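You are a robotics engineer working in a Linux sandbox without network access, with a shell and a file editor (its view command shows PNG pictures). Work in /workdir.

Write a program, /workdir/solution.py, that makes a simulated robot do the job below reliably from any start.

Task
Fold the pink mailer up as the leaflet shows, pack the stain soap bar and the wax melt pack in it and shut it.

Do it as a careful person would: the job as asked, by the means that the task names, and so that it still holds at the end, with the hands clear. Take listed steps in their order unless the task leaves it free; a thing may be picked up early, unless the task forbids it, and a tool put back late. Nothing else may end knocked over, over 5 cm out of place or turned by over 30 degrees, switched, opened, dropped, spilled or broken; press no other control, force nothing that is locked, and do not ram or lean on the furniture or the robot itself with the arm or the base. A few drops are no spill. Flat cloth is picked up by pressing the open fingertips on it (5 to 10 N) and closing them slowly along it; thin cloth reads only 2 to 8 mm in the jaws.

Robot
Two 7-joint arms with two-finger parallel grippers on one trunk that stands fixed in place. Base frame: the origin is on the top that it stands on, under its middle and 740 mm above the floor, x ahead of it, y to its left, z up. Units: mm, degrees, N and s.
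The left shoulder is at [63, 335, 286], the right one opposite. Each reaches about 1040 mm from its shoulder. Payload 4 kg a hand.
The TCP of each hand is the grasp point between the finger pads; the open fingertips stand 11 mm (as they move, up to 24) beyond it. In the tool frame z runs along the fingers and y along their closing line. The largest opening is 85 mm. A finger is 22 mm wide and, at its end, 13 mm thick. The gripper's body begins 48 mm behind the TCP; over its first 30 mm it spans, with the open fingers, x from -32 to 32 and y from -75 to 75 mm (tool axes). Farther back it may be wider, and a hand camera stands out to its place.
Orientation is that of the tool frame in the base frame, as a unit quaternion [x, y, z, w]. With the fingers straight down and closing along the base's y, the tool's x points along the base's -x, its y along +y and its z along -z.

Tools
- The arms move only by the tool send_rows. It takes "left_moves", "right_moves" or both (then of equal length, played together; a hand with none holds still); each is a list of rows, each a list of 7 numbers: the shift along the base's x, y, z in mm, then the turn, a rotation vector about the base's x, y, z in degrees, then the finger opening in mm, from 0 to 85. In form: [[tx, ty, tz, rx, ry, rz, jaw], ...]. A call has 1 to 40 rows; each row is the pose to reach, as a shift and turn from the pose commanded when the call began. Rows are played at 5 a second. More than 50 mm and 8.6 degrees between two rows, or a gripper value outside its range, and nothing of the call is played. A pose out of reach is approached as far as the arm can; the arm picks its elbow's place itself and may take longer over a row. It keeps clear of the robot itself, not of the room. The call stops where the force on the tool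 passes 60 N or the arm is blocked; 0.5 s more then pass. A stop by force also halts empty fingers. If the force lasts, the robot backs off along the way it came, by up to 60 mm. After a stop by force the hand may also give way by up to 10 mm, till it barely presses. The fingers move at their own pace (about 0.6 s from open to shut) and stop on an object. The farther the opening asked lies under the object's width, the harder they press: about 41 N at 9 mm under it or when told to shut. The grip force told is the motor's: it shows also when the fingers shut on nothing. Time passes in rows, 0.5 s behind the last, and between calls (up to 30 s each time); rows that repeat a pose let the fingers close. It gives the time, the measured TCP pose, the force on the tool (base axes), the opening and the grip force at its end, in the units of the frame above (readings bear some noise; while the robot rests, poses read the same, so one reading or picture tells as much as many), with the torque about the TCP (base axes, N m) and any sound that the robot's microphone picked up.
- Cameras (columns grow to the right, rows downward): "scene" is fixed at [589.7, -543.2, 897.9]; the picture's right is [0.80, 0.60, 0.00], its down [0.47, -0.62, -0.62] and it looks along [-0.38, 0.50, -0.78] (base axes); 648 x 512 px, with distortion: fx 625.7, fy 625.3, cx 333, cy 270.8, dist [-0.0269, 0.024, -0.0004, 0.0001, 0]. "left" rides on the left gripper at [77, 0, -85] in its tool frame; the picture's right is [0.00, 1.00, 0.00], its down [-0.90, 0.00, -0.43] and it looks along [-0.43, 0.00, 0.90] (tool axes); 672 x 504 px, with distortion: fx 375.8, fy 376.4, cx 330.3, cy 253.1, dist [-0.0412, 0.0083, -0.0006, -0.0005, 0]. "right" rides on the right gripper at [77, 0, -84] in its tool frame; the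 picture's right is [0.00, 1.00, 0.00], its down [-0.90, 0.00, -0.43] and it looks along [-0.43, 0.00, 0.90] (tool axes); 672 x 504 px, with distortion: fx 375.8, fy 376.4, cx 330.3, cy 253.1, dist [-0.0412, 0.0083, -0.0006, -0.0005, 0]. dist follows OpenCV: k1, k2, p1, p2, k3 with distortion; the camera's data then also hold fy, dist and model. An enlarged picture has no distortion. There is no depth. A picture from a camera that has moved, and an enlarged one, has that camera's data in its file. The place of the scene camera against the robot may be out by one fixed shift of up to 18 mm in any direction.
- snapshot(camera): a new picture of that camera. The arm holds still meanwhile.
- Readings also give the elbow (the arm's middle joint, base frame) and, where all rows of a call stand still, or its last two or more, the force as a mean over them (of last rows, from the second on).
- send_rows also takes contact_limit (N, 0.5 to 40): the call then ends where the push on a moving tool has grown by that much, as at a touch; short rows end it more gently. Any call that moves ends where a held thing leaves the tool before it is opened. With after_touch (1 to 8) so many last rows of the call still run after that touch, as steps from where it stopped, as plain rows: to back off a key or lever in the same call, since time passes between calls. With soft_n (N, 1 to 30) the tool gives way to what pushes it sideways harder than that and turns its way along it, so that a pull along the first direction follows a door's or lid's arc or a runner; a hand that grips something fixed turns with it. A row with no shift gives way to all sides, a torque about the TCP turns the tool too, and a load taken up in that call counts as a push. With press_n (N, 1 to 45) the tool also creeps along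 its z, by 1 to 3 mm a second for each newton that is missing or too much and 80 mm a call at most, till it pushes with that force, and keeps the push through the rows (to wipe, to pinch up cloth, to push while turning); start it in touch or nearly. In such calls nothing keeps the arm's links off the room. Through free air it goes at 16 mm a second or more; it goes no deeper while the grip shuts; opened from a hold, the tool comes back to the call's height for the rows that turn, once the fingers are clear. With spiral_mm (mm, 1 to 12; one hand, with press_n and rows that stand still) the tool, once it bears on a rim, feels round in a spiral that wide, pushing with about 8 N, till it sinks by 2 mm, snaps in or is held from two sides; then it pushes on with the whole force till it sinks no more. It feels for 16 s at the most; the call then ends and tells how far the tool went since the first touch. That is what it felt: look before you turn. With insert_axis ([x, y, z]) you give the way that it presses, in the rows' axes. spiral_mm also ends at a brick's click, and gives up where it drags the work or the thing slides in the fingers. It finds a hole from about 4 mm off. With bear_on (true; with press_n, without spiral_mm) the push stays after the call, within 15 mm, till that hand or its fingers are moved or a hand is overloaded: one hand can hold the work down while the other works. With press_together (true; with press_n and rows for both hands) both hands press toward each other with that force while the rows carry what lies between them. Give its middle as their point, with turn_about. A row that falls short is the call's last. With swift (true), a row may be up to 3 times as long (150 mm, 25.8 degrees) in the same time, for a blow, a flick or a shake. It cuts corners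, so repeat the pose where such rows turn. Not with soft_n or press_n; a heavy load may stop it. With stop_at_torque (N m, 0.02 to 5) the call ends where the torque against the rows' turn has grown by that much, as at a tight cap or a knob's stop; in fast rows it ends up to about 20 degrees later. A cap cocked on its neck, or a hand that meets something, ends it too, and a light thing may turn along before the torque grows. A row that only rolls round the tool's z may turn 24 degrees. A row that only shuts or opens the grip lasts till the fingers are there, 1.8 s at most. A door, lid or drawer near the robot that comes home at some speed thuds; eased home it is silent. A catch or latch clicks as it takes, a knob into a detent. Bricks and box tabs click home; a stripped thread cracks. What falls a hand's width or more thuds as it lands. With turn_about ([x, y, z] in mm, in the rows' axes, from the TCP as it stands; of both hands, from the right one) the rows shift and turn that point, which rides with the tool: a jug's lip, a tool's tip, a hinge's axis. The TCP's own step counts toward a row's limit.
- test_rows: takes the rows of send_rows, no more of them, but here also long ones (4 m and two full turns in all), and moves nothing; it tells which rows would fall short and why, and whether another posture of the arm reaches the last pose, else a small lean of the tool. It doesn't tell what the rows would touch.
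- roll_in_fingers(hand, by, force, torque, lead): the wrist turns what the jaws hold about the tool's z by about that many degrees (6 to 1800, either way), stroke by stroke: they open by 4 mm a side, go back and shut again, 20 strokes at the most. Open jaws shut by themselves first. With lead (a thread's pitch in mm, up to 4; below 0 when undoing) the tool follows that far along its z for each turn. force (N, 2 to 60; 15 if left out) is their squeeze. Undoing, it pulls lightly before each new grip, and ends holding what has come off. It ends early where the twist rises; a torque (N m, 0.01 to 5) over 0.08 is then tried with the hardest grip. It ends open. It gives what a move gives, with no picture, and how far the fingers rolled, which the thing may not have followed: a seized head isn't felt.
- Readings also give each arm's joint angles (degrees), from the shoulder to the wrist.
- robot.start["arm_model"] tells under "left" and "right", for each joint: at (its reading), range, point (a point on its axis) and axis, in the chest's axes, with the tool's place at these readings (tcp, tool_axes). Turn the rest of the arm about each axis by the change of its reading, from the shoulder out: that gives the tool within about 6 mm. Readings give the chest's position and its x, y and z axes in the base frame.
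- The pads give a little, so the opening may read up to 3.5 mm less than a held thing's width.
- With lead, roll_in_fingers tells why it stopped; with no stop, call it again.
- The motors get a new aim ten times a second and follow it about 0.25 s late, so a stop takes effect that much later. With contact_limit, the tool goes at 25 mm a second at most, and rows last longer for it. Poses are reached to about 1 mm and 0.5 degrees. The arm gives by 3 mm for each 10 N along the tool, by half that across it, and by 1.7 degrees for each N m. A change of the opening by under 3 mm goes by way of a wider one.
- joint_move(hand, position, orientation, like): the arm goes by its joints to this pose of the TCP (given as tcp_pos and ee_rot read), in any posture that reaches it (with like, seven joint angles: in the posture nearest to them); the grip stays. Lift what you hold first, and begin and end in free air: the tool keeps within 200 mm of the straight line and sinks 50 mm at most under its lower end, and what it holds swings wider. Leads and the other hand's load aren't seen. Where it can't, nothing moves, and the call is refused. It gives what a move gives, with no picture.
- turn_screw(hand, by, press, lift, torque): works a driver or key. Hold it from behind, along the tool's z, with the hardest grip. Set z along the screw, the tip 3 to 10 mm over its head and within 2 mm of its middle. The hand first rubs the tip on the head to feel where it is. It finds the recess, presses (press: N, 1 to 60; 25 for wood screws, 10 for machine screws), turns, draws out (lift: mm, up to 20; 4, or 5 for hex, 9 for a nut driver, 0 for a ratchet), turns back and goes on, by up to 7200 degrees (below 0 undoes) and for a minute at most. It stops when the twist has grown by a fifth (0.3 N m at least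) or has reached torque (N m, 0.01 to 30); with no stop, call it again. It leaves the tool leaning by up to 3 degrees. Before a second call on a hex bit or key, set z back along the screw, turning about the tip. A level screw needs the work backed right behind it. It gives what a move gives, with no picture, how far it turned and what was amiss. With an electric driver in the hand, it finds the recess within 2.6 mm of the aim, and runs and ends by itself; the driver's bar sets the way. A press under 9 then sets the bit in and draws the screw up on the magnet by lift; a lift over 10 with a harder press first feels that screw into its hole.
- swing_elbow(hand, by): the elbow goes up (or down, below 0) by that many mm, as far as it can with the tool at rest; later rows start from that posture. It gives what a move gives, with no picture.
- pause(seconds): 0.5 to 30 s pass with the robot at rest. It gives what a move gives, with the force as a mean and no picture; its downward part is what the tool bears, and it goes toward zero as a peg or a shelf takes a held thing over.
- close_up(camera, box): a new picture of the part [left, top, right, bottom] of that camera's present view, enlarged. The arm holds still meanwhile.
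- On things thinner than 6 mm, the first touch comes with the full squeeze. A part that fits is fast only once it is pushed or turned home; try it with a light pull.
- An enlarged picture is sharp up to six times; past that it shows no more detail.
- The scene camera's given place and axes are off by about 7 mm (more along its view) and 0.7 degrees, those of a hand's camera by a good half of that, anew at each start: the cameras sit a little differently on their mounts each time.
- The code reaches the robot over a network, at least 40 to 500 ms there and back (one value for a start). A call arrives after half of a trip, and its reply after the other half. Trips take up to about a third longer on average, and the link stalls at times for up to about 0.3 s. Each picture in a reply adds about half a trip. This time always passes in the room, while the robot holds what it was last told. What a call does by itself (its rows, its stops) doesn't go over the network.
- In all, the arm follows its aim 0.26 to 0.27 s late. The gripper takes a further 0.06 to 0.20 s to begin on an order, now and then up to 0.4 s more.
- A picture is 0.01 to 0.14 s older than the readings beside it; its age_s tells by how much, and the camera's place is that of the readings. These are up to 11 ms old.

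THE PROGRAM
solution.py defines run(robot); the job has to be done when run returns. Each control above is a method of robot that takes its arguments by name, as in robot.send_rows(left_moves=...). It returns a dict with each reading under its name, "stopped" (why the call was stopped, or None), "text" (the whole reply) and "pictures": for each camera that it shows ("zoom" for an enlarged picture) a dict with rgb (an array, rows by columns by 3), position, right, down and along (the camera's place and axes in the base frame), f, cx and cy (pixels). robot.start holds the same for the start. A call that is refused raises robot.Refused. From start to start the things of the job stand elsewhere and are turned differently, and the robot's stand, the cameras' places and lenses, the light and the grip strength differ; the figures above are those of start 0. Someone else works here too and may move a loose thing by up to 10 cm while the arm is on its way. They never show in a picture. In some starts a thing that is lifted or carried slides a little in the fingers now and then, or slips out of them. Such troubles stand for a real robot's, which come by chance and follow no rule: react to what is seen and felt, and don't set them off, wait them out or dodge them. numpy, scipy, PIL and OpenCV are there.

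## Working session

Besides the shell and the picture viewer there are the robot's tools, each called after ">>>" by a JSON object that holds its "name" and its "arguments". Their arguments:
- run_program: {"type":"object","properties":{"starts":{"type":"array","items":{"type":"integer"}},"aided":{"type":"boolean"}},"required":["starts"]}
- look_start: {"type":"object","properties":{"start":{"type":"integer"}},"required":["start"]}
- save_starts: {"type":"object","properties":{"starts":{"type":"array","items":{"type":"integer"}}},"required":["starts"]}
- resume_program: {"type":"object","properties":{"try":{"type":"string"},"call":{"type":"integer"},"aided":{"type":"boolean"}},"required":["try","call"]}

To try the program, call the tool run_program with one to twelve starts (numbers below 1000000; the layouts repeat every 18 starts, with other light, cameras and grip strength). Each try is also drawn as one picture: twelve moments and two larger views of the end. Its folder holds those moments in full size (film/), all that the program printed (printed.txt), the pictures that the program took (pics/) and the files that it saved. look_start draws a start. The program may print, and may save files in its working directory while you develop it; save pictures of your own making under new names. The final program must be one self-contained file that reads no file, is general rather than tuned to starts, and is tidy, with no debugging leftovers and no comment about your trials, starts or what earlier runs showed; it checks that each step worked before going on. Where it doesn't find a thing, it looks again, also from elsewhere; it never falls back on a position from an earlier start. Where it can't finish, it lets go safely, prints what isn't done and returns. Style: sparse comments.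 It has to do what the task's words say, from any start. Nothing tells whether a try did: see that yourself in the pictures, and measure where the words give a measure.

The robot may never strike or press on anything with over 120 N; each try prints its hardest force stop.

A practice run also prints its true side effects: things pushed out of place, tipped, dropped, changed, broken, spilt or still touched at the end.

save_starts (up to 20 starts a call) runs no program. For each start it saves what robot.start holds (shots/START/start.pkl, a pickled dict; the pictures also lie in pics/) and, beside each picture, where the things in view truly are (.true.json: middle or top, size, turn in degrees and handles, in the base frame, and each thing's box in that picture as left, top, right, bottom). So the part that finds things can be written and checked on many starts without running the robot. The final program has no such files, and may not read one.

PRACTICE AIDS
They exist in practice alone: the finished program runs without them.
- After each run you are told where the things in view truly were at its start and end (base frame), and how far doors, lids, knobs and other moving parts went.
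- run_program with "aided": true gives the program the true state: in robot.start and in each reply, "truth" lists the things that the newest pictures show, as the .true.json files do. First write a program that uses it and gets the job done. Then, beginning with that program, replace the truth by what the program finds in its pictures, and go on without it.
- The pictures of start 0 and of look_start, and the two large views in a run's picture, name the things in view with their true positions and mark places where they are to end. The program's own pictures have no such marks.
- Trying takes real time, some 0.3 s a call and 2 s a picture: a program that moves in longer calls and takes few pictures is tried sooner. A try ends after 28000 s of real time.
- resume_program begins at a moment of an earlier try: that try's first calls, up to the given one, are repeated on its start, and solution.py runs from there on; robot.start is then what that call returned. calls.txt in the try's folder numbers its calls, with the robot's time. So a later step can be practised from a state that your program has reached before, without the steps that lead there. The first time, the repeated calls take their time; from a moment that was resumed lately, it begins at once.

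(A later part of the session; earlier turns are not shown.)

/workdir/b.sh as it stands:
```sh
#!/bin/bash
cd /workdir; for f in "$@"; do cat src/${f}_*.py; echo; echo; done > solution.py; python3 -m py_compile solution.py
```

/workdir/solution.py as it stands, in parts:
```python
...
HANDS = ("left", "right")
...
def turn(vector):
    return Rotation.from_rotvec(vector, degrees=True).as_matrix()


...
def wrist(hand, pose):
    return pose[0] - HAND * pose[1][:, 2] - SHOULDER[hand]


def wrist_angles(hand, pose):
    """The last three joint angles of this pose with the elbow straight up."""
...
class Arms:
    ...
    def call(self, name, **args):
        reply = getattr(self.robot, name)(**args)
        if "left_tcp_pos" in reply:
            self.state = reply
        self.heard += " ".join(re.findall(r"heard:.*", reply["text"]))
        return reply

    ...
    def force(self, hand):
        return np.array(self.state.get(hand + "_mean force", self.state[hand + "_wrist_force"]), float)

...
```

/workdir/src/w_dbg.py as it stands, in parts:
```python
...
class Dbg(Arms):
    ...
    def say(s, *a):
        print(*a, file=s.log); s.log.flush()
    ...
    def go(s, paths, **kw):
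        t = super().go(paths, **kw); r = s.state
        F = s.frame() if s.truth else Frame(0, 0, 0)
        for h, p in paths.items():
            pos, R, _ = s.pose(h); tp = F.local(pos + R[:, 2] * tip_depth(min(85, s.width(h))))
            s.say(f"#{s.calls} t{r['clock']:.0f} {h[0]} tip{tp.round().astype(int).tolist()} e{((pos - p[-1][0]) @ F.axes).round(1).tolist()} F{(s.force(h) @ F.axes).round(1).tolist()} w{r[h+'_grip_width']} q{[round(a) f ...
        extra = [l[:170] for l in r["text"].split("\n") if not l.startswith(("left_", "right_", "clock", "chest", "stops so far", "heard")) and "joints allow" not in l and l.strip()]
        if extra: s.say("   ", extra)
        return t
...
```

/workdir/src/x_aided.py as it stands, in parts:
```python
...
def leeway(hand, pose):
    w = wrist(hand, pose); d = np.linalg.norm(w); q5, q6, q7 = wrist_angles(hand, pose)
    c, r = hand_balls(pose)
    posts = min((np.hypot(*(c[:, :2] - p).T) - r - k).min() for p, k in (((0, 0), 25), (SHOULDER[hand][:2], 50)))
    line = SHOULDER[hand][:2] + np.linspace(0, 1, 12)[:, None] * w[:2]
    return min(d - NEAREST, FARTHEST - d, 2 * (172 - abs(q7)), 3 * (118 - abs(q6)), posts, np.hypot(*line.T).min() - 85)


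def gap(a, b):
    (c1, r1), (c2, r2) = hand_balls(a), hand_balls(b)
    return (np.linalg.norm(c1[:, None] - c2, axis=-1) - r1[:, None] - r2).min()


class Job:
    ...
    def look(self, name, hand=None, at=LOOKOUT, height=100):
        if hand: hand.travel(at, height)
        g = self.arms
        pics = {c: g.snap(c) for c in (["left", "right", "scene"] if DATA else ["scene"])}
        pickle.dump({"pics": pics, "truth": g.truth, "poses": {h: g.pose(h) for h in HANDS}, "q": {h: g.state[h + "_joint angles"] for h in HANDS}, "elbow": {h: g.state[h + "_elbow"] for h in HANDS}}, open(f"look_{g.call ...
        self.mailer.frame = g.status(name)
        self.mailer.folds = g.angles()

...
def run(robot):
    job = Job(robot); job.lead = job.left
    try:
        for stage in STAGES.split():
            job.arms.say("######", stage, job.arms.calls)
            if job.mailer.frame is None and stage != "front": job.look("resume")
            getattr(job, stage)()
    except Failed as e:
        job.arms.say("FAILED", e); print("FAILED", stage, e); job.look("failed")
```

>>> {"name": "run_program", "arguments": {"starts": [10,9,4,0], "aided": true}}

```text
start 10: the program crashed; ended at 7 s after 4 calls; force stops 0; side effects: none; picture: runs/062_start10/film.png
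truly, at the start (base frame, mm): pink mailer middle [214.0, 93.0, 2.0], turned 112.0 degrees; stain soap bar middle [166.0, 394.0, 10.0], turned -157.0 degrees; pink mailer inside top [210.0, 92.0, 3.0], turned 112.0 degrees; wax melt pack middle [89.0, -202.0, 10.0], turned -3.0 degrees; pink mailer left front ear middle [343.0, 15.0, 2.0], turned to -0.0 degrees (shut 90.0, open 0.0); pink mailer front wall middle [298.0, 128.0, 2.0], turned to 0.0 degrees (shut 90.0, open 0.0); pink mailer left outer wall middle [264.0, -27.0, 2.0], turned to -0.0 degrees (shut 90.0, open 0.0); pink mailer left wall top middle [277.0, -59.0, 2.0], turned to 0.0 degrees (shut 90.0, open 0.0); pink mailer left inner wall middle [290.0, -91.0, 2.0], turned to 0.0 degrees (shut 90.0, open 0.0); pink mailer left back ear middle [178.0, -53.0, 2.0], turned to 0.0 degrees (shut 90.0, open 0.0); pink mailer right front ear middle [250.0, 239.0, 2.0], turned to -0.0 degrees (shut 90.0, open 0.0); pink mailer back wall middle [130.0, 59.0, 2.0], turned to -0.0 degrees (shut 90.0, open 0.0); pink mailer right outer wall middle [165.0, 213.0, 2.0], turned to -0.0 degrees (shut 90.0, open 0.0); pink mailer right wall top middle [151.0, 246.0, 2.0], turned to 0.0 degrees (shut 90.0, open 0.0); pink mailer left lid wing middle [90.0, -77.0, 2.0], turned to 0.0 degrees (shut 90.0, open 0.0)
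truly, at the end (base frame, mm): pink mailer middle [214.0, 93.0, 2.0], turned 112.0 degrees; stain soap bar middle [166.0, 394.0, 10.0], turned -157.0 degrees; pink mailer inside top [210.0, 92.0, 3.0], turned 112.0 degrees; wax melt pack middle [89.0, -202.0, 10.0], turned -3.0 degrees; pink mailer left inner wall middle [290.0, -91.0, 2.0], turned to 0.0 degrees (shut 90.0, open 0.0); pink mailer left wall top middle [277.0, -59.0, 2.0], turned to 0.0 degrees (shut 90.0, open 0.0); pink mailer left outer wall middle [264.0, -27.0, 2.0], turned to -0.0 degrees (shut 90.0, open 0.0); pink mailer right front ear middle [250.0, 239.0, 2.0], turned to -0.0 degrees (shut 90.0, open 0.0); pink mailer left back ear middle [178.0, -53.0, 2.0], turned to 0.0 degrees (shut 90.0, open 0.0); pink mailer left front ear middle [343.0, 15.0, 2.0], turned to -0.0 degrees (shut 90.0, open 0.0); pink mailer front wall middle [298.0, 128.0, 2.0], turned to 0.0 degrees (shut 90.0, open 0.0); pink mailer right outer wall middle [165.0, 213.0, 2.0], turned to -0.0 degrees (shut 90.0, open 0.0); pink mailer right wall top middle [151.0, 246.0, 2.0], turned to 0.0 degrees (shut 90.0, open 0.0); pink mailer right inner wall middle [138.0, 277.0, 2.0], turned to 0.0 degrees (shut 90.0, open 0.0); pink mailer left lid wing middle [90.0, -77.0, 2.0], turned to 0.0 degrees (shut 90.0, open 0.0); pink mailer back wall middle [130.0, 59.0, 2.0], turned to -0.0 degrees (shut 90.0, open 0.0)
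truly, parts that move: pink mailer left front ear turns from 90 (shut) to 0 (open) degrees: -0 at the start, -0 to -0 on the way, -0 at the end; pink mailer front wall turns from 90 (shut) to 0 (open) degrees: 0 at the start, 0 to 0 on the way, 0 at the end; pink mailer left outer wall turns from 90 (shut) to 0 (open) degrees: -0 at the start, -0 to -0 on the way, -0 at the end; pink mailer left wall top turns from 90 (shut) to 0 (open) degrees: 0 at the start, 0 to 0 on the way, 0 at the end; pink mailer left inner wall turns from 90 (shut) to 0 (open) degrees: 0 at the start, 0 to 0 on the way, 0 at the end; pink mailer left back ear turns from 90 (shut) to 0 (open) degrees: 0 at the start, 0 to 0 on the way, 0 at the end; pink mailer right front ear turns from 90 (shut) to 0 (open) degrees: -0 at the start, -0 to -0 on the way, -0 at the end; pink mailer back wall turns from 90 (shut) to 0 (open) degrees: -0 at the start, -0 to -0 on the way, -0 at the end
Traceback (most recent call last):
  File "solution.py", line 786, in run
    getattr(job, stage)()
    ~~~~~~~~~~~~~~~~~~~^^
  File "solution.py", line 651, in front
    self.arms.travel({h.name: h.world(tip(200, 0, 200, -90)) if leeway(h.name, h.world(tip(200, 0, 200, -90))) > 0 else tip(330, 250 * h.side, 200, 0) for h in self.hands}, 300)
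    ~~~~~~~~~~~~~~~~^^^^^^^^^^^^^^^^^^^^^^^^^^^^^^^^^^^^^^^^^^^^^^^^^^^^^^^^^^^^^^^^^^^^^^^^^^^^^^^^^^^^^^^^^^^^^^^^^^^^^^^^^^^^^^^^^^^^^^^^^^^^^^^^^^^^^^^^^^^^^^^^^^^^^^^^^^^^^
  File "solution.py", line 222, in travel
    trouble = self.go({h: self.route(h, goal, height) for h, goal in goals.items()}, step=46, **options)
  File "solution.py", line 555, in go
    pos, R, _ = s.pose(h); tp = F.local(pos + R[:, 2] * tip_depth(min(85, s.width(h))))
                                                                          ^^^^^^^
AttributeError: 'Dbg' object has no attribute 'width'

start 9: the program crashed; ended at 7 s after 4 calls; force stops 0; side effects: none; picture: runs/062_start9/film.png
truly, at the start (base frame, mm): pink mailer middle [229.0, 4.0, 2.0], turned 75.0 degrees; stain soap bar middle [178.0, 354.0, 10.0], turned -17.0 degrees; wax melt pack middle [69.0, -220.0, 10.0], turned -32.0 degrees; pink mailer left front ear middle [283.0, -136.0, 2.0], turned to -0.0 degrees (shut 90.0, open 0.0); pink mailer front wall middle [316.0, -20.0, 2.0], turned to 0.0 degrees (shut 90.0, open 0.0); pink mailer right inner wall middle [281.0, 196.0, 2.0], turned to 0.0 degrees (shut 90.0, open 0.0); pink mailer right wall top middle [272.0, 163.0, 2.0], turned to 0.0 degrees (shut 90.0, open 0.0); pink mailer right front ear middle [346.0, 97.0, 2.0], turned to -0.0 degrees (shut 90.0, open 0.0); pink mailer left outer wall middle [195.0, -122.0, 2.0], turned to -0.0 degrees (shut 90.0, open 0.0); pink mailer left wall top middle [186.0, -155.0, 2.0], turned to 0.0 degrees (shut 90.0, open 0.0); pink mailer left inner wall middle [177.0, -188.0, 2.0], turned to 0.0 degrees (shut 90.0, open 0.0); pink mailer right outer wall middle [263.0, 129.0, 2.0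], turned to -0.0 degrees (shut 90.0, open 0.0)
truly, at the end (base frame, mm): pink mailer middle [229.0, 4.0, 2.0], turned 75.0 degrees; stain soap bar middle [178.0, 354.0, 10.0], turned -17.0 degrees; pink mailer inside top [225.0, 5.0, 3.0], turned 75.0 degrees; wax melt pack middle [69.0, -220.0, 10.0], turned -32.0 degrees; pink mailer right inner wall middle [281.0, 196.0, 2.0], turned to 0.0 degrees (shut 90.0, open 0.0); pink mailer left inner wall middle [177.0, -188.0, 2.0], turned to 0.0 degrees (shut 90.0, open 0.0); pink mailer right wall top middle [272.0, 163.0, 2.0], turned to 0.0 degrees (shut 90.0, open 0.0); pink mailer left wall top middle [186.0, -155.0, 2.0], turned to 0.0 degrees (shut 90.0, open 0.0); pink mailer right outer wall middle [263.0, 129.0, 2.0], turned to -0.0 degrees (shut 90.0, open 0.0); pink mailer left outer wall middle [195.0, -122.0, 2.0], turned to -0.0 degrees (shut 90.0, open 0.0); pink mailer right back ear middle [174.0, 144.0, 2.0], turned to 0.0 degrees (shut 90.0, open 0.0); pink mailer right front ear middle [346.0, 97.0, 2.0], turned to -0.0 degrees (shut 90.0, open 0.0); pink mailer left back ear middle [111.0, -90.0, 2.0], turned to 0.0 degrees (shut 90.0, open 0.0); pink mailer left front ear middle [283.0, -136.0, 2.0], turned to -0.0 degrees (shut 90.0, open 0.0); pink mailer right lid wing middle [84.0, 157.0, 2.0], turned to 0.0 degrees (shut 90.0, open 0.0); pink mailer left lid wing middle [26.0, -56.0, 2.0], turned to 0.0 degrees (shut 90.0, open 0.0)
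truly, parts that move: pink mailer left front ear turns from 90 (shut) to 0 (open) degrees: -0 at the start, -0 to -0 on the way, -0 at the end; pink mailer front wall turns from 90 (shut) to 0 (open) degrees: 0 at the start, 0 to 0 on the way, 0 at the end; pink mailer right inner wall turns from 90 (shut) to 0 (open) degrees: 0 at the start, 0 to 0 on the way, 0 at the end; pink mailer right wall top turns from 90 (shut) to 0 (open) degrees: 0 at the start, 0 to 0 on the way, 0 at the end; pink mailer right front ear turns from 90 (shut) to 0 (open) degrees: -0 at the start, -0 to -0 on the way, -0 at the end; pink mailer left outer wall turns from 90 (shut) to 0 (open) degrees: -0 at the start, -0 to -0 on the way, -0 at the end; pink mailer left wall top turns from 90 (shut) to 0 (open) degrees: 0 at the start, 0 to 0 on the way, 0 at the end; pink mailer left inner wall turns from 90 (shut) to 0 (open) degrees: 0 at the start, 0 to 0 on the way, 0 at the end
Traceback (most recent call last):
  File "solution.py", line 786, in run
    getattr(job, stage)()
    ~~~~~~~~~~~~~~~~~~~^^
  File "solution.py", line 651, in front
    self.arms.travel({h.name: h.world(tip(200, 0, 200, -90)) if leeway(h.name, h.world(tip(200, 0, 200, -90))) > 0 else tip(330, 250 * h.side, 200, 0) for h in self.hands}, 300)
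    ~~~~~~~~~~~~~~~~^^^^^^^^^^^^^^^^^^^^^^^^^^^^^^^^^^^^^^^^^^^^^^^^^^^^^^^^^^^^^^^^^^^^^^^^^^^^^^^^^^^^^^^^^^^^^^^^^^^^^^^^^^^^^^^^^^^^^^^^^^^^^^^^^^^^^^^^^^^^^^^^^^^^^^^^^^^^^
  File "solution.py", line 222, in travel
    trouble = self.go({h: self.route(h, goal, height) for h, goal in goals.items()}, step=46, **options)
  File "solution.py", line 555, in go
    pos, R, _ = s.pose(h); tp = F.local(pos + R[:, 2] * tip_depth(min(85, s.width(h))))
                                                                          ^^^^^^^
AttributeError: 'Dbg' object has no attribute 'width'

start 4: the program crashed; ended at 7 s after 4 calls; force stops 0; side effects: none; picture: runs/062_start4/film.png
truly, at the start (base frame, mm): pink mailer middle [209.0, 98.0, 2.0], turned 72.0 degrees; stain soap bar middle [224.0, 435.0, 10.0], turned 175.0 degrees; pink mailer inside top [205.0, 99.0, 3.0], turned 72.0 degrees; wax melt pack middle [269.0, -300.0, 10.0], turned -173.0 degrees; pink mailer left front ear middle [258.0, -44.0, 2.0], turned to -0.0 degrees (shut 90.0, open 0.0); pink mailer front wall middle [295.0, 71.0, 2.0], turned to 0.0 degrees (shut 90.0, open 0.0); pink mailer left outer wall middle [170.0, -26.0, 2.0], turned to -0.0 degrees (shut 90.0, open 0.0); pink mailer left wall top middle [159.0, -59.0, 2.0], turned to 0.0 degrees (shut 90.0, open 0.0); pink mailer right front ear middle [331.0, 187.0, 2.0], turned to -0.0 degrees (shut 90.0, open 0.0); pink mailer left inner wall middle [149.0, -92.0, 2.0], turned to 0.0 degrees (shut 90.0, open 0.0); pink mailer right inner wall middle [269.0, 288.0, 2.0], turned to 0.0 degrees (shut 90.0, open 0.0); pink mailer right outer wall middle [248.0, 222.0, 2.0], turned to -0.0 degrees (shut 90.0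, open 0.0); pink mailer right wall top middle [259.0, 255.0, 2.0], turned to 0.0 degrees (shut 90.0, open 0.0); pink mailer left back ear middle [88.0, 9.0, 2.0], turned to 0.0 degrees (shut 90.0, open 0.0); pink mailer back wall middle [123.0, 125.0, 2.0], turned to -0.0 degrees (shut 90.0, open 0.0)
truly, at the end (base frame, mm): pink mailer middle [209.0, 98.0, 2.0], turned 72.0 degrees; stain soap bar middle [224.0, 435.0, 10.0], turned 175.0 degrees; pink mailer inside top [205.0, 99.0, 3.0], turned 72.0 degrees; wax melt pack middle [269.0, -300.0, 10.0], turned -173.0 degrees; pink mailer right inner wall middle [269.0, 288.0, 2.0], turned to 0.0 degrees (shut 90.0, open 0.0); pink mailer left inner wall middle [149.0, -92.0, 2.0], turned to 0.0 degrees (shut 90.0, open 0.0); pink mailer right wall top middle [259.0, 255.0, 2.0], turned to 0.0 degrees (shut 90.0, open 0.0); pink mailer left wall top middle [159.0, -59.0, 2.0], turned to 0.0 degrees (shut 90.0, open 0.0); pink mailer right outer wall middle [248.0, 222.0, 2.0], turned to -0.0 degrees (shut 90.0, open 0.0); pink mailer left outer wall middle [170.0, -26.0, 2.0], turned to -0.0 degrees (shut 90.0, open 0.0); pink mailer right back ear middle [160.0, 241.0, 2.0], turned to 0.0 degrees (shut 90.0, open 0.0); pink mailer left back ear middle [88.0, 9.0, 2.0], turned to 0.0 degrees (shut 90.0, open 0.0); pink mailer right front ear middle [331.0, 187.0, 2.0], turned to -0.0 degrees (shut 90.0, open 0.0); pink mailer left front ear middle [258.0, -44.0, 2.0], turned to -0.0 degrees (shut 90.0, open 0.0); pink mailer right lid wing middle [70.0, 258.0, 2.0], turned to 0.0 degrees (shut 90.0, open 0.0); pink mailer left lid wing middle [4.0, 47.0, 2.0], turned to 0.0 degrees (shut 90.0, open 0.0)
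truly, parts that move: pink mailer left front ear turns from 90 (shut) to 0 (open) degrees: -0 at the start, -0 to -0 on the way, -0 at the end; pink mailer front wall turns from 90 (shut) to 0 (open) degrees: 0 at the start, 0 to 0 on the way, 0 at the end; pink mailer left outer wall turns from 90 (shut) to 0 (open) degrees: -0 at the start, -0 to -0 on the way, -0 at the end; pink mailer left wall top turns from 90 (shut) to 0 (open) degrees: 0 at the start, 0 to 0 on the way, 0 at the end; pink mailer right front ear turns from 90 (shut) to 0 (open) degrees: -0 at the start, -0 to -0 on the way, -0 at the end; pink mailer left inner wall turns from 90 (shut) to 0 (open) degrees: 0 at the start, 0 to 0 on the way, 0 at the end; pink mailer right inner wall turns from 90 (shut) to 0 (open) degrees: 0 at the start, 0 to 0 on the way, 0 at the end; pink mailer right outer wall turns from 90 (shut) to 0 (open) degrees: -0 at the start, -0 to -0 on the way, -0 at the end
Traceback (most recent call last):
  File "solution.py", line 786, in run
    getattr(job, stage)()
    ~~~~~~~~~~~~~~~~~~~^^
  File "solution.py", line 651, in front
    self.arms.travel({h.name: h.world(tip(200, 0, 200, -90)) if leeway(h.name, h.world(tip(200, 0, 200, -90))) > 0 else tip(330, 250 * h.side, 200, 0) for h in self.hands}, 300)
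    ~~~~~~~~~~~~~~~~^^^^^^^^^^^^^^^^^^^^^^^^^^^^^^^^^^^^^^^^^^^^^^^^^^^^^^^^^^^^^^^^^^^^^^^^^^^^^^^^^^^^^^^^^^^^^^^^^^^^^^^^^^^^^^^^^^^^^^^^^^^^^^^^^^^^^^^^^^^^^^^^^^^^^^^^^^^^^
  File "solution.py", line 222, in travel
    trouble = self.go({h: self.route(h, goal, height) for h, goal in goals.items()}, step=46, **options)
  File "solution.py", line 555, in go
    pos, R, _ = s.pose(h); tp = F.local(pos + R[:, 2] * tip_depth(min(85, s.width(h))))
                                                                          ^^^^^^^
AttributeError: 'Dbg' object has no attribute 'width'

start 0: the program crashed; ended at 7 s after 4 calls; force stops 0; side effects: none; picture: runs/062_start0/film.png
truly, at the start (base frame, mm): pink mailer middle [222.0, -108.0, 2.0], turned 119.0 degrees; stain soap bar middle [91.0, 199.0, 10.0], turned 8.0 degrees; pink mailer inside top [218.0, -110.0, 3.0], turned 119.0 degrees; wax melt pack middle [199.0, -401.0, 10.0], turned 131.0 degrees; pink mailer left front ear middle [358.0, -171.0, 2.0], turned to -0.0 degrees (shut 90.0, open 0.0); pink mailer front wall middle [301.0, -65.0, 2.0], turned to 0.0 degrees (shut 90.0, open 0.0); pink mailer left inner wall middle [318.0, -283.0, 2.0], turned to 0.0 degrees (shut 90.0, open 0.0); pink mailer right front ear middle [241.0, 41.0, 2.0], turned to -0.0 degrees (shut 90.0, open 0.0); pink mailer left outer wall middle [284.0, -222.0, 2.0], turned to -0.0 degrees (shut 90.0, open 0.0); pink mailer left wall top middle [301.0, -253.0, 2.0], turned to 0.0 degrees (shut 90.0, open 0.0)
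truly, at the end (base frame, mm): pink mailer middle [222.0, -108.0, 2.0], turned 119.0 degrees; stain soap bar middle [91.0, 199.0, 10.0], turned 8.0 degrees; pink mailer inside top [218.0, -110.0, 3.0], turned 119.0 degrees; wax melt pack middle [199.0, -401.0, 10.0], turned 131.0 degrees; pink mailer left inner wall middle [318.0, -283.0, 2.0], turned to 0.0 degrees (shut 90.0, open 0.0); pink mailer right inner wall middle [126.0, 66.0, 2.0], turned to 0.0 degrees (shut 90.0, open 0.0); pink mailer left wall top middle [301.0, -253.0, 2.0], turned to 0.0 degrees (shut 90.0, open 0.0); pink mailer right wall top middle [142.0, 36.0, 2.0], turned to 0.0 degrees (shut 90.0, open 0.0); pink mailer left outer wall middle [284.0, -222.0, 2.0], turned to -0.0 degrees (shut 90.0, open 0.0); pink mailer right outer wall middle [159.0, 6.0, 2.0], turned to -0.0 degrees (shut 90.0, open 0.0); pink mailer left back ear middle [202.0, -257.0, 2.0], turned to 0.0 degrees (shut 90.0, open 0.0); pink mailer left front ear middle [358.0, -171.0, 2.0], turned to -0.0 degrees (shut 90.0, open 0.0); pink mailer right back ear middle [85.0, -45.0, 2.0], turned to 0.0 degrees (shut 90.0, open 0.0); pink mailer right front ear middle [241.0, 41.0, 2.0], turned to -0.0 degrees (shut 90.0, open 0.0); pink mailer left lid wing middle [117.0, -292.0, 2.0], turned to 0.0 degrees (shut 90.0, open 0.0); pink mailer right lid wing middle [11.0, -98.0, 2.0], turned to 0.0 degrees (shut 90.0, open 0.0)
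truly, parts that move: pink mailer left front ear turns from 90 (shut) to 0 (open) degrees: -0 at the start, -0 to -0 on the way, -0 at the end; pink mailer front wall turns from 90 (shut) to 0 (open) degrees: 0 at the start, 0 to 0 on the way, 0 at the end; pink mailer left inner wall turns from 90 (shut) to 0 (open) degrees: 0 at the start, 0 to 0 on the way, 0 at the end; pink mailer right front ear turns from 90 (shut) to 0 (open) degrees: -0 at the start, -0 to -0 on the way, -0 at the end; pink mailer left outer wall turns from 90 (shut) to 0 (open) degrees: -0 at the start, -0 to -0 on the way, -0 at the end; pink mailer left wall top turns from 90 (shut) to 0 (open) degrees: 0 at the start, 0 to 0 on the way, 0 at the end; pink mailer right inner wall turns from 90 (shut) to 0 (open) degrees: 0 at the start, 0 to 0 on the way, 0 at the end; pink mailer right wall top turns from 90 (shut) to 0 (open) degrees: 0 at the start, 0 to 0 on the way, 0 at the end
Traceback (most recent call last):
  File "solution.py", line 786, in run
    getattr(job, stage)()
    ~~~~~~~~~~~~~~~~~~~^^
  File "solution.py", line 651, in front
    self.arms.travel({h.name: h.world(tip(200, 0, 200, -90)) if leeway(h.name, h.world(tip(200, 0, 200, -90))) > 0 else tip(330, 250 * h.side, 200, 0) for h in self.hands}, 300)
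    ~~~~~~~~~~~~~~~~^^^^^^^^^^^^^^^^^^^^^^^^^^^^^^^^^^^^^^^^^^^^^^^^^^^^^^^^^^^^^^^^^^^^^^^^^^^^^^^^^^^^^^^^^^^^^^^^^^^^^^^^^^^^^^^^^^^^^^^^^^^^^^^^^^^^^^^^^^^^^^^^^^^^^^^^^^^^^
  File "solution.py", line 222, in travel
    trouble = self.go({h: self.route(h, goal, height) for h, goal in goals.items()}, step=46, **options)
  File "solution.py", line 555, in go
    pos, R, _ = s.pose(h); tp = F.local(pos + R[:, 2] * tip_depth(min(85, s.width(h))))
                                                                          ^^^^^^^
AttributeError: 'Dbg' object has no attribute 'width'
```

```bash
cd /workdir && sed -i 's/min(85, s.width(h))/s.pose(h)[2]/' src/w_dbg.py && python3 - <<'E'
s=open('/workdir/src/x_aided.py').read()
s=s.replace('''job.look("failed")''','''job.look("failed")
    except Exception:
        import traceback; job.arms.say(traceback.format_exc()); print("CRASH", traceback.format_exc()[-200:])''')
open('/workdir/src/x_aided.py','w').write(s)
E
cat > dev/fake.py <<'E'
"""Dry run: a robot that follows its rows exactly. usage: fake.py START"""
import sys, os, pickle, json, glob, copy
os.makedirs('/tmp/fake', exist_ok=True); os.chdir('/tmp/fake')
for f in glob.glob('*.pkl'): os.remove(f)
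exec(open('/workdir/solution.py').read())
class Fake:
    class Refused(Exception): pass
    def __init__(s, n):
        s.start = pickle.load(open(f'/workdir/shots/{n}/start.pkl', 'rb')); T = {}
        for f in glob.glob(f'/workdir/shots/{n}/pics/*.true.json'):
            d = json.load(open(f))
            for t in (d if isinstance(d, list) else d.get('things', d)):
                if 'now' not in t: T[t['name']] = t
        s.T = T; s.start['truth'] = list(T.values()) + [{'name': 'pink mailer back  x', 'now': 0}]; s.s = dict(s.start); s.n = 0; s.worst = []
    def reply(s):
        s.s['stopped'] = None; s.s['text'] = ''; return copy.copy(s.s)
    def send_rows(s, **kw):
        s.n += 1; P = {}
        for h in HANDS:
            rows = kw.get(h + '_moves')
            p, R = np.array(s.s[h + '_tcp_pos']), Rotation.from_quat(s.s[h + '_ee_rot']).as_matrix()
            if not rows: P[h] = [(p, R, s.s[h + '_grip_width'])] * 40; continue
            assert len(rows) <= 40
            a = np.array([[0] * 7] + rows); assert (np.linalg.norm(np.diff(a[:, :3], axis=0), axis=1) <= 50).all(); assert 0 <= a[:, 6].min() and a[:, 6].max() <= 85
            P[h] = [(p + r[:3], turn(r[3:6]) @ R, r[6]) for r in a[1:]]
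            p, R, j = P[h][-1]
            s.s[h + '_tcp_pos'], s.s[h + '_ee_rot'], s.s[h + '_grip_width'] = p, Rotation.from_matrix(R).as_quat(), max(j, 3)
            s.s[h + '_joint angles'] = [0, 0, 0, 0, *wrist_angles(h, P[h][-1])]; s.s[h + '_wrist_force'] = [10, 10, 0]
            m = min(leeway(h, q) for q in P[h])
            if m < 0: q = min(P[h], key=lambda q: leeway(h, q)); print('call', s.n, h, 'leeway', round(m), 'd', round(np.linalg.norm(wrist(h, q))), np.round(wrist_angles(h, q)), sys._getframe(4).f_code.co_name, sys._getframe(5).f_code.co_name)
        m = min(gap(a, b) for a, b in zip(P['left'], P['right']))
        if m < 5: print('call', s.n, 'gap', round(m), sys._getframe(4).f_code.co_name, sys._getframe(5).f_code.co_name)
        s.s['clock'] += 0.5 + 0.2 * max(len(kw.get(h + '_moves') or []) for h in HANDS)
        return s.reply()
    def snapshot(s, camera): return s.reply()
    def pause(s, seconds): return s.reply()
_carry = Job.carry
def carry(self, hand, goal):
    _carry(self, hand, goal); t = R.T['pink mailer']; t['centre'] = [*goal.origin]; t['yaw'] = goal.yaw
Job.carry = carry
Dbg.angles = lambda s: {'B': 66}
R = Fake(int(sys.argv[1])); run(R); print('calls', R.n, 'clock', round(R.s['clock']))
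E
./b.sh a d w x; for s in 10 9 4 0; do echo "== $s"; python3 dev/fake.py $s 2>&1 | tail -$([ $s = 10 ] && echo 40 || echo 12) | cut -c1-200; grep "plan\|grasp" /tmp/fake/log.txt; done
```

```text
== 10
call 16 right leeway -13 d 255 [-70. -19. 179.] go travel
call 17 right leeway 0 d 245 [-40. -28. 146.] go move
call 18 right leeway 0 d 245 [-40. -28. 146.] go move
call 20 right leeway -7 d 238 [-55. -23. 159.] go move
call 21 right leeway -6 d 239 [-57. -22. 161.] go travel
call 22 right leeway -2 d 311 [  -0.   42. -173.] go travel
call 25 right leeway -2 d 311 [  -0.   42. -173.] go travel
call 191 right leeway -2 d 636 [ -38.  119. -117.] go move
call 192 right leeway -2 d 636 [ -38.  119. -117.] go travel
call 203 left leeway -14 d 312 [  2.  38. 179.] go move
call 207 left leeway -13 d 273 [ -32.   15. -179.] go move
call 212 left leeway -7 d 300 [ -27.   24. -175.] go travel
calls 212 clock 464
plan left 28.152278966138766 (30, 0, 45, (10, 12))
grasp stain soap bar left 56.66666666666667 30
grasp wax melt pack left 30.0 20
== 9
call 20 right leeway -7 d 238 [-55. -23. 159.] go move
call 21 right leeway -6 d 239 [-57. -22. 161.] go travel
call 22 right leeway -2 d 311 [  -0.   42. -173.] go travel
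call 25 right leeway -2 d 311 [  -0.   42. -173.] go travel
call 154 right leeway 0 d 245 [25. 35. -7.] go travel
call 158 right leeway 0 d 245 [23. 36. -5.] go travel
call 191 right leeway -2 d 636 [ -38.  119. -117.] go move
call 192 right leeway -2 d 636 [ -38.  119. -117.] go travel
call 203 left leeway -14 d 312 [  2.  38. 179.] go move
call 207 left leeway -13 d 273 [ -32.   15. -179.] go move
call 212 left leeway -7 d 300 [ -27.   24. -175.] go travel
calls 212 clock 469
plan left 28.15227896613881 (30, 0, 45, (10, 12))
grasp stain soap bar left 56.66666666666667 30
grasp wax melt pack right 42.23332745969515 35
== 4
call 17 right leeway 0 d 245 [-40. -28. 146.] go move
call 18 right leeway 0 d 245 [-40. -28. 146.] go move
call 20 right leeway -7 d 238 [-55. -23. 159.] go move
call 21 right leeway -6 d 239 [-57. -22. 161.] go travel
call 22 right leeway -2 d 311 [   0.   42. -173.] go travel
call 25 right leeway -2 d 311 [   0.   42. -173.] go travel
call 191 right leeway -2 d 636 [ -38.  119. -117.] go move
call 192 right leeway -2 d 636 [ -38.  119. -117.] go travel
call 203 left leeway -14 d 312 [  2.  38. 179.] go move
call 207 left leeway -13 d 273 [ -32.   15. -179.] go move
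call 212 left leeway -7 d 300 [ -27.   24. -175.] go travel
calls 212 clock 459
plan left 24.614357419240434 (30, 0, 45, (18, 5))
grasp stain soap bar left 60.0 20
grasp wax melt pack right 60.0 20
== 0
call 17 right leeway 0 d 245 [-40. -28. 146.] go move
call 18 right leeway 0 d 245 [-40. -28. 146.] go move
call 20 right leeway -7 d 238 [-55. -23. 159.] go move
call 21 right leeway -6 d 239 [-57. -22. 161.] go travel
call 22 right leeway -2 d 311 [   0.   42. -173.] go travel
call 25 right leeway -2 d 311 [   0.   42. -173.] go travel
call 191 right leeway -2 d 636 [ -38.  119. -117.] go move
call 192 right leeway -2 d 636 [ -38.  119. -117.] go travel
call 203 left leeway -14 d 312 [  2.  38. 179.] go move
call 207 left leeway -13 d 273 [ -32.   15. -179.] go move
call 212 left leeway -7 d 300 [ -27.   24. -175.] go travel
calls 212 clock 464
plan right 24.61435741924042 (30, 0, 45, (18, 5))
grasp stain soap bar right 30.0 20
grasp wax melt pack right 58.33333333333333 25
```

```bash
cd /workdir && grep " l tip" runs/060*/log.txt | cut -c1-130 | tail -7; grep " l tip" runs/061*/log.txt | cut -c1-130 | head -7;  python3 -c "
import pickle
s=pickle.load(open('shots/10/start.pkl','rb'))
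for h in ('left','right'):
    m=s['arm_model'][h]; print([j['range'] for j in (m['joints'] if 'joints' in m else [])] or m.keys())"; grep -h " r tip" runs/056*/log.txt | cut -c1-130 | tail -5
```

```text
#3 t537 l tip[171,51,154] e[0.2,-0.9,0.1] F[-1.1,0.8,0.5] w49.8 q[-53,87,-116,136,-126,-67,128] li=85 lfe=90
#4 t538 l tip[115,54,150] e[-0.1,0.1,-0.0] F[0.0,-0.3,-0.4] w49.8 q[-43,83,-112,138,-119,-58,118] 
#5 t544 l tip[72,-5,108] e[0.6,-0.4,-0.3] F[2.1,-1.6,0.1] w50.0 q[-31,103,-97,101,-138,-76,131] lw=100 rw=100 L=52
#7 t545 l tip[86,-3,107] e[-0.2,-0.4,-0.3] F[0.9,1.6,1.1] w50.0 q[-33,103,-97,102,-138,-77,132] rw=88 lw=88
#14 t556 l tip[160,23,159] e[0.2,-0.3,0.2] F[-0.4,-0.1,-0.3] w49.2 q[-43,99,-102,107,-145,-83,131] B=91
#16 t563 l tip[190,-21,150] e[-0.2,-0.3,-0.1] F[0.4,0.6,-0.4] w85.1 q[-19,23,-61,123,-152,-49,4] 
#17 t567 l tip[20,73,43] e[0.0,-0.4,-0.6] F[-0.2,-1.5,0.3] w85.1 q[51,33,-24,126,-133,-28,-111] 
#1 t580 l tip[20,74,105] e[-0.6,-0.2,0.3] F[0.0,-0.1,0.0] w85.0 q[44,25,-34,123,-145,-39,-100] T=112 L=67 F=85 B=91 lw=88 lt=94 lf
#2 t582 l tip[54,4,112] e[-0.3,-0.4,0.5] F[0.5,-0.5,0.9] w0.0 q[-4,24,-56,132,-147,-20,-54] ri=85 ro=90
#3 t584 l tip[53,4,91] e[-0.5,-0.7,1.1] F[0.1,-1.2,3.3] w0.0 q[4,26,-48,134,-142,-15,-58] rfe=90
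#8 t591 l tip[52,-4,66] e[-0.5,0.1,5.8] F[1.7,3.4,17.2] w0.0 q[12,28,-37,135,-137,-8,-61] L=91 T=88
#10 t594 l tip[70,1,117] e[0.8,0.0,0.0] F[0.2,1.0,1.1] w0.0 q[-11,24,-62,133,-147,-21,-51] 
#13 t601 l tip[195,0,200] e[-1.0,-0.2,-0.1] F[0.1,-0.2,-0.2] w0.0 q[-36,37,-99,119,-141,-72,15] 
dict_keys(['at', 'range', 'point', 'axis', 'slides', 'tcp', 'tool_axes'])
dict_keys(['at', 'range', 'point', 'axis', 'slides', 'tcp', 'tool_axes'])
#38 t517 r tip[-44,81,180] e[0.6,-0.7,2.5] F[2.0,-1.4,4.7] w2.8 q[9,52,-21,99,-30,88,-116] T=92 L=-17 B=85
#40 t519 r tip[-44,-17,176] e[0.2,2.3,1.8] F[1.0,2.6,6.9] w3.1 q[8,63,-19,75,-28,104,-122] T=52 L=23 lt=94 B=91
#42 t522 r tip[-44,-16,177] e[0.2,3.3,2.4] F[0.2,0.5,0.4] w29.9 q[8,63,-19,76,-28,105,-122] rw=50 L=15
#43 t523 r tip[-44,-63,193] e[0.9,0.5,0.5] F[0.4,0.9,0.6] w29.9 q[8,63,-18,65,-28,111,-124] T=47 L=8
#45 t530 r tip[-219,3,200] e[-0.0,0.7,0.2] F[-0.7,1.4,-0.3] w0.0 q[-78,24,-81,127,-8,54,34] 
```

```bash
cd /workdir && python3 -c "
import pickle
s=pickle.load(open('shots/10/start.pkl','rb'))
for h in ('left','right'):
    m=s['arm_model'][h]; print(m['range'])"; for r in 016 021 033 049 051 055 056; do grep -h " l tip" runs/$r*/log.txt | sed 's/ e\[.*q\[/ q[/' | cut -c1-70 | awk 'NR%9==1'| head -5; done
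```

```text
[[-175.0, 175.0], [-126.0, 126.0], [-175.0, 175.0], [2.0, 145.0], [-175.0, 175.0], [-117.0, 117.0], [-175.0, 175.0]]
[[-175.0, 175.0], [-126.0, 126.0], [-175.0, 175.0], [2.0, 145.0], [-175.0, 175.0], [-117.0, 117.0], [-175.0, 175.0]]
#4 t17 l tip[30,-140,14] q[37,31,10,131,-16,19,-35] 
#18 t55 l tip[-191,-7,15] q[40,31,14,136,-29,27,-91] 
#2 t80 l tip[28,-59,26] q[72,40,36,113,-38,39,-101] F=88 B=62 L=6
#16 t111 l tip[40,101,260] q[84,2,18,109,-1,69,24] lbe=-4 B=81 rbe=-4
#2 t128 l tip[199,-20,90] q[28,42,47,121,-49,78,-37] lbe=-4 lfe=-3 rfe
#12 t151 l tip[181,0,2] q[19,32,-4,146,-104,7,82] 
#2 t286 l tip[97,2,71] q[16,29,-40,125,-148,-36,100] rt=78 lfe=70 lbe=
#2 t298 l tip[97,1,85] q[15,27,-42,124,-151,-39,103] rt=92 lfe=70 lbe=
#65 t409 l tip[97,-22,112] q[-9,48,-60,104,-159,-64,122] 
#10 t370 l tip[38,-7,22] q[8,55,-49,104,-153,-52,113] li=35 lt=54
#40 t419 l tip[249,-31,99] q[-26,42,-58,114,-152,-64,133] 
#5 t467 l tip[124,51,179] q[-41,22,-90,129,-168,-43,36] 
#20 t488 l tip[95,-36,71] q[-13,78,-85,96,-133,-82,104] 
```

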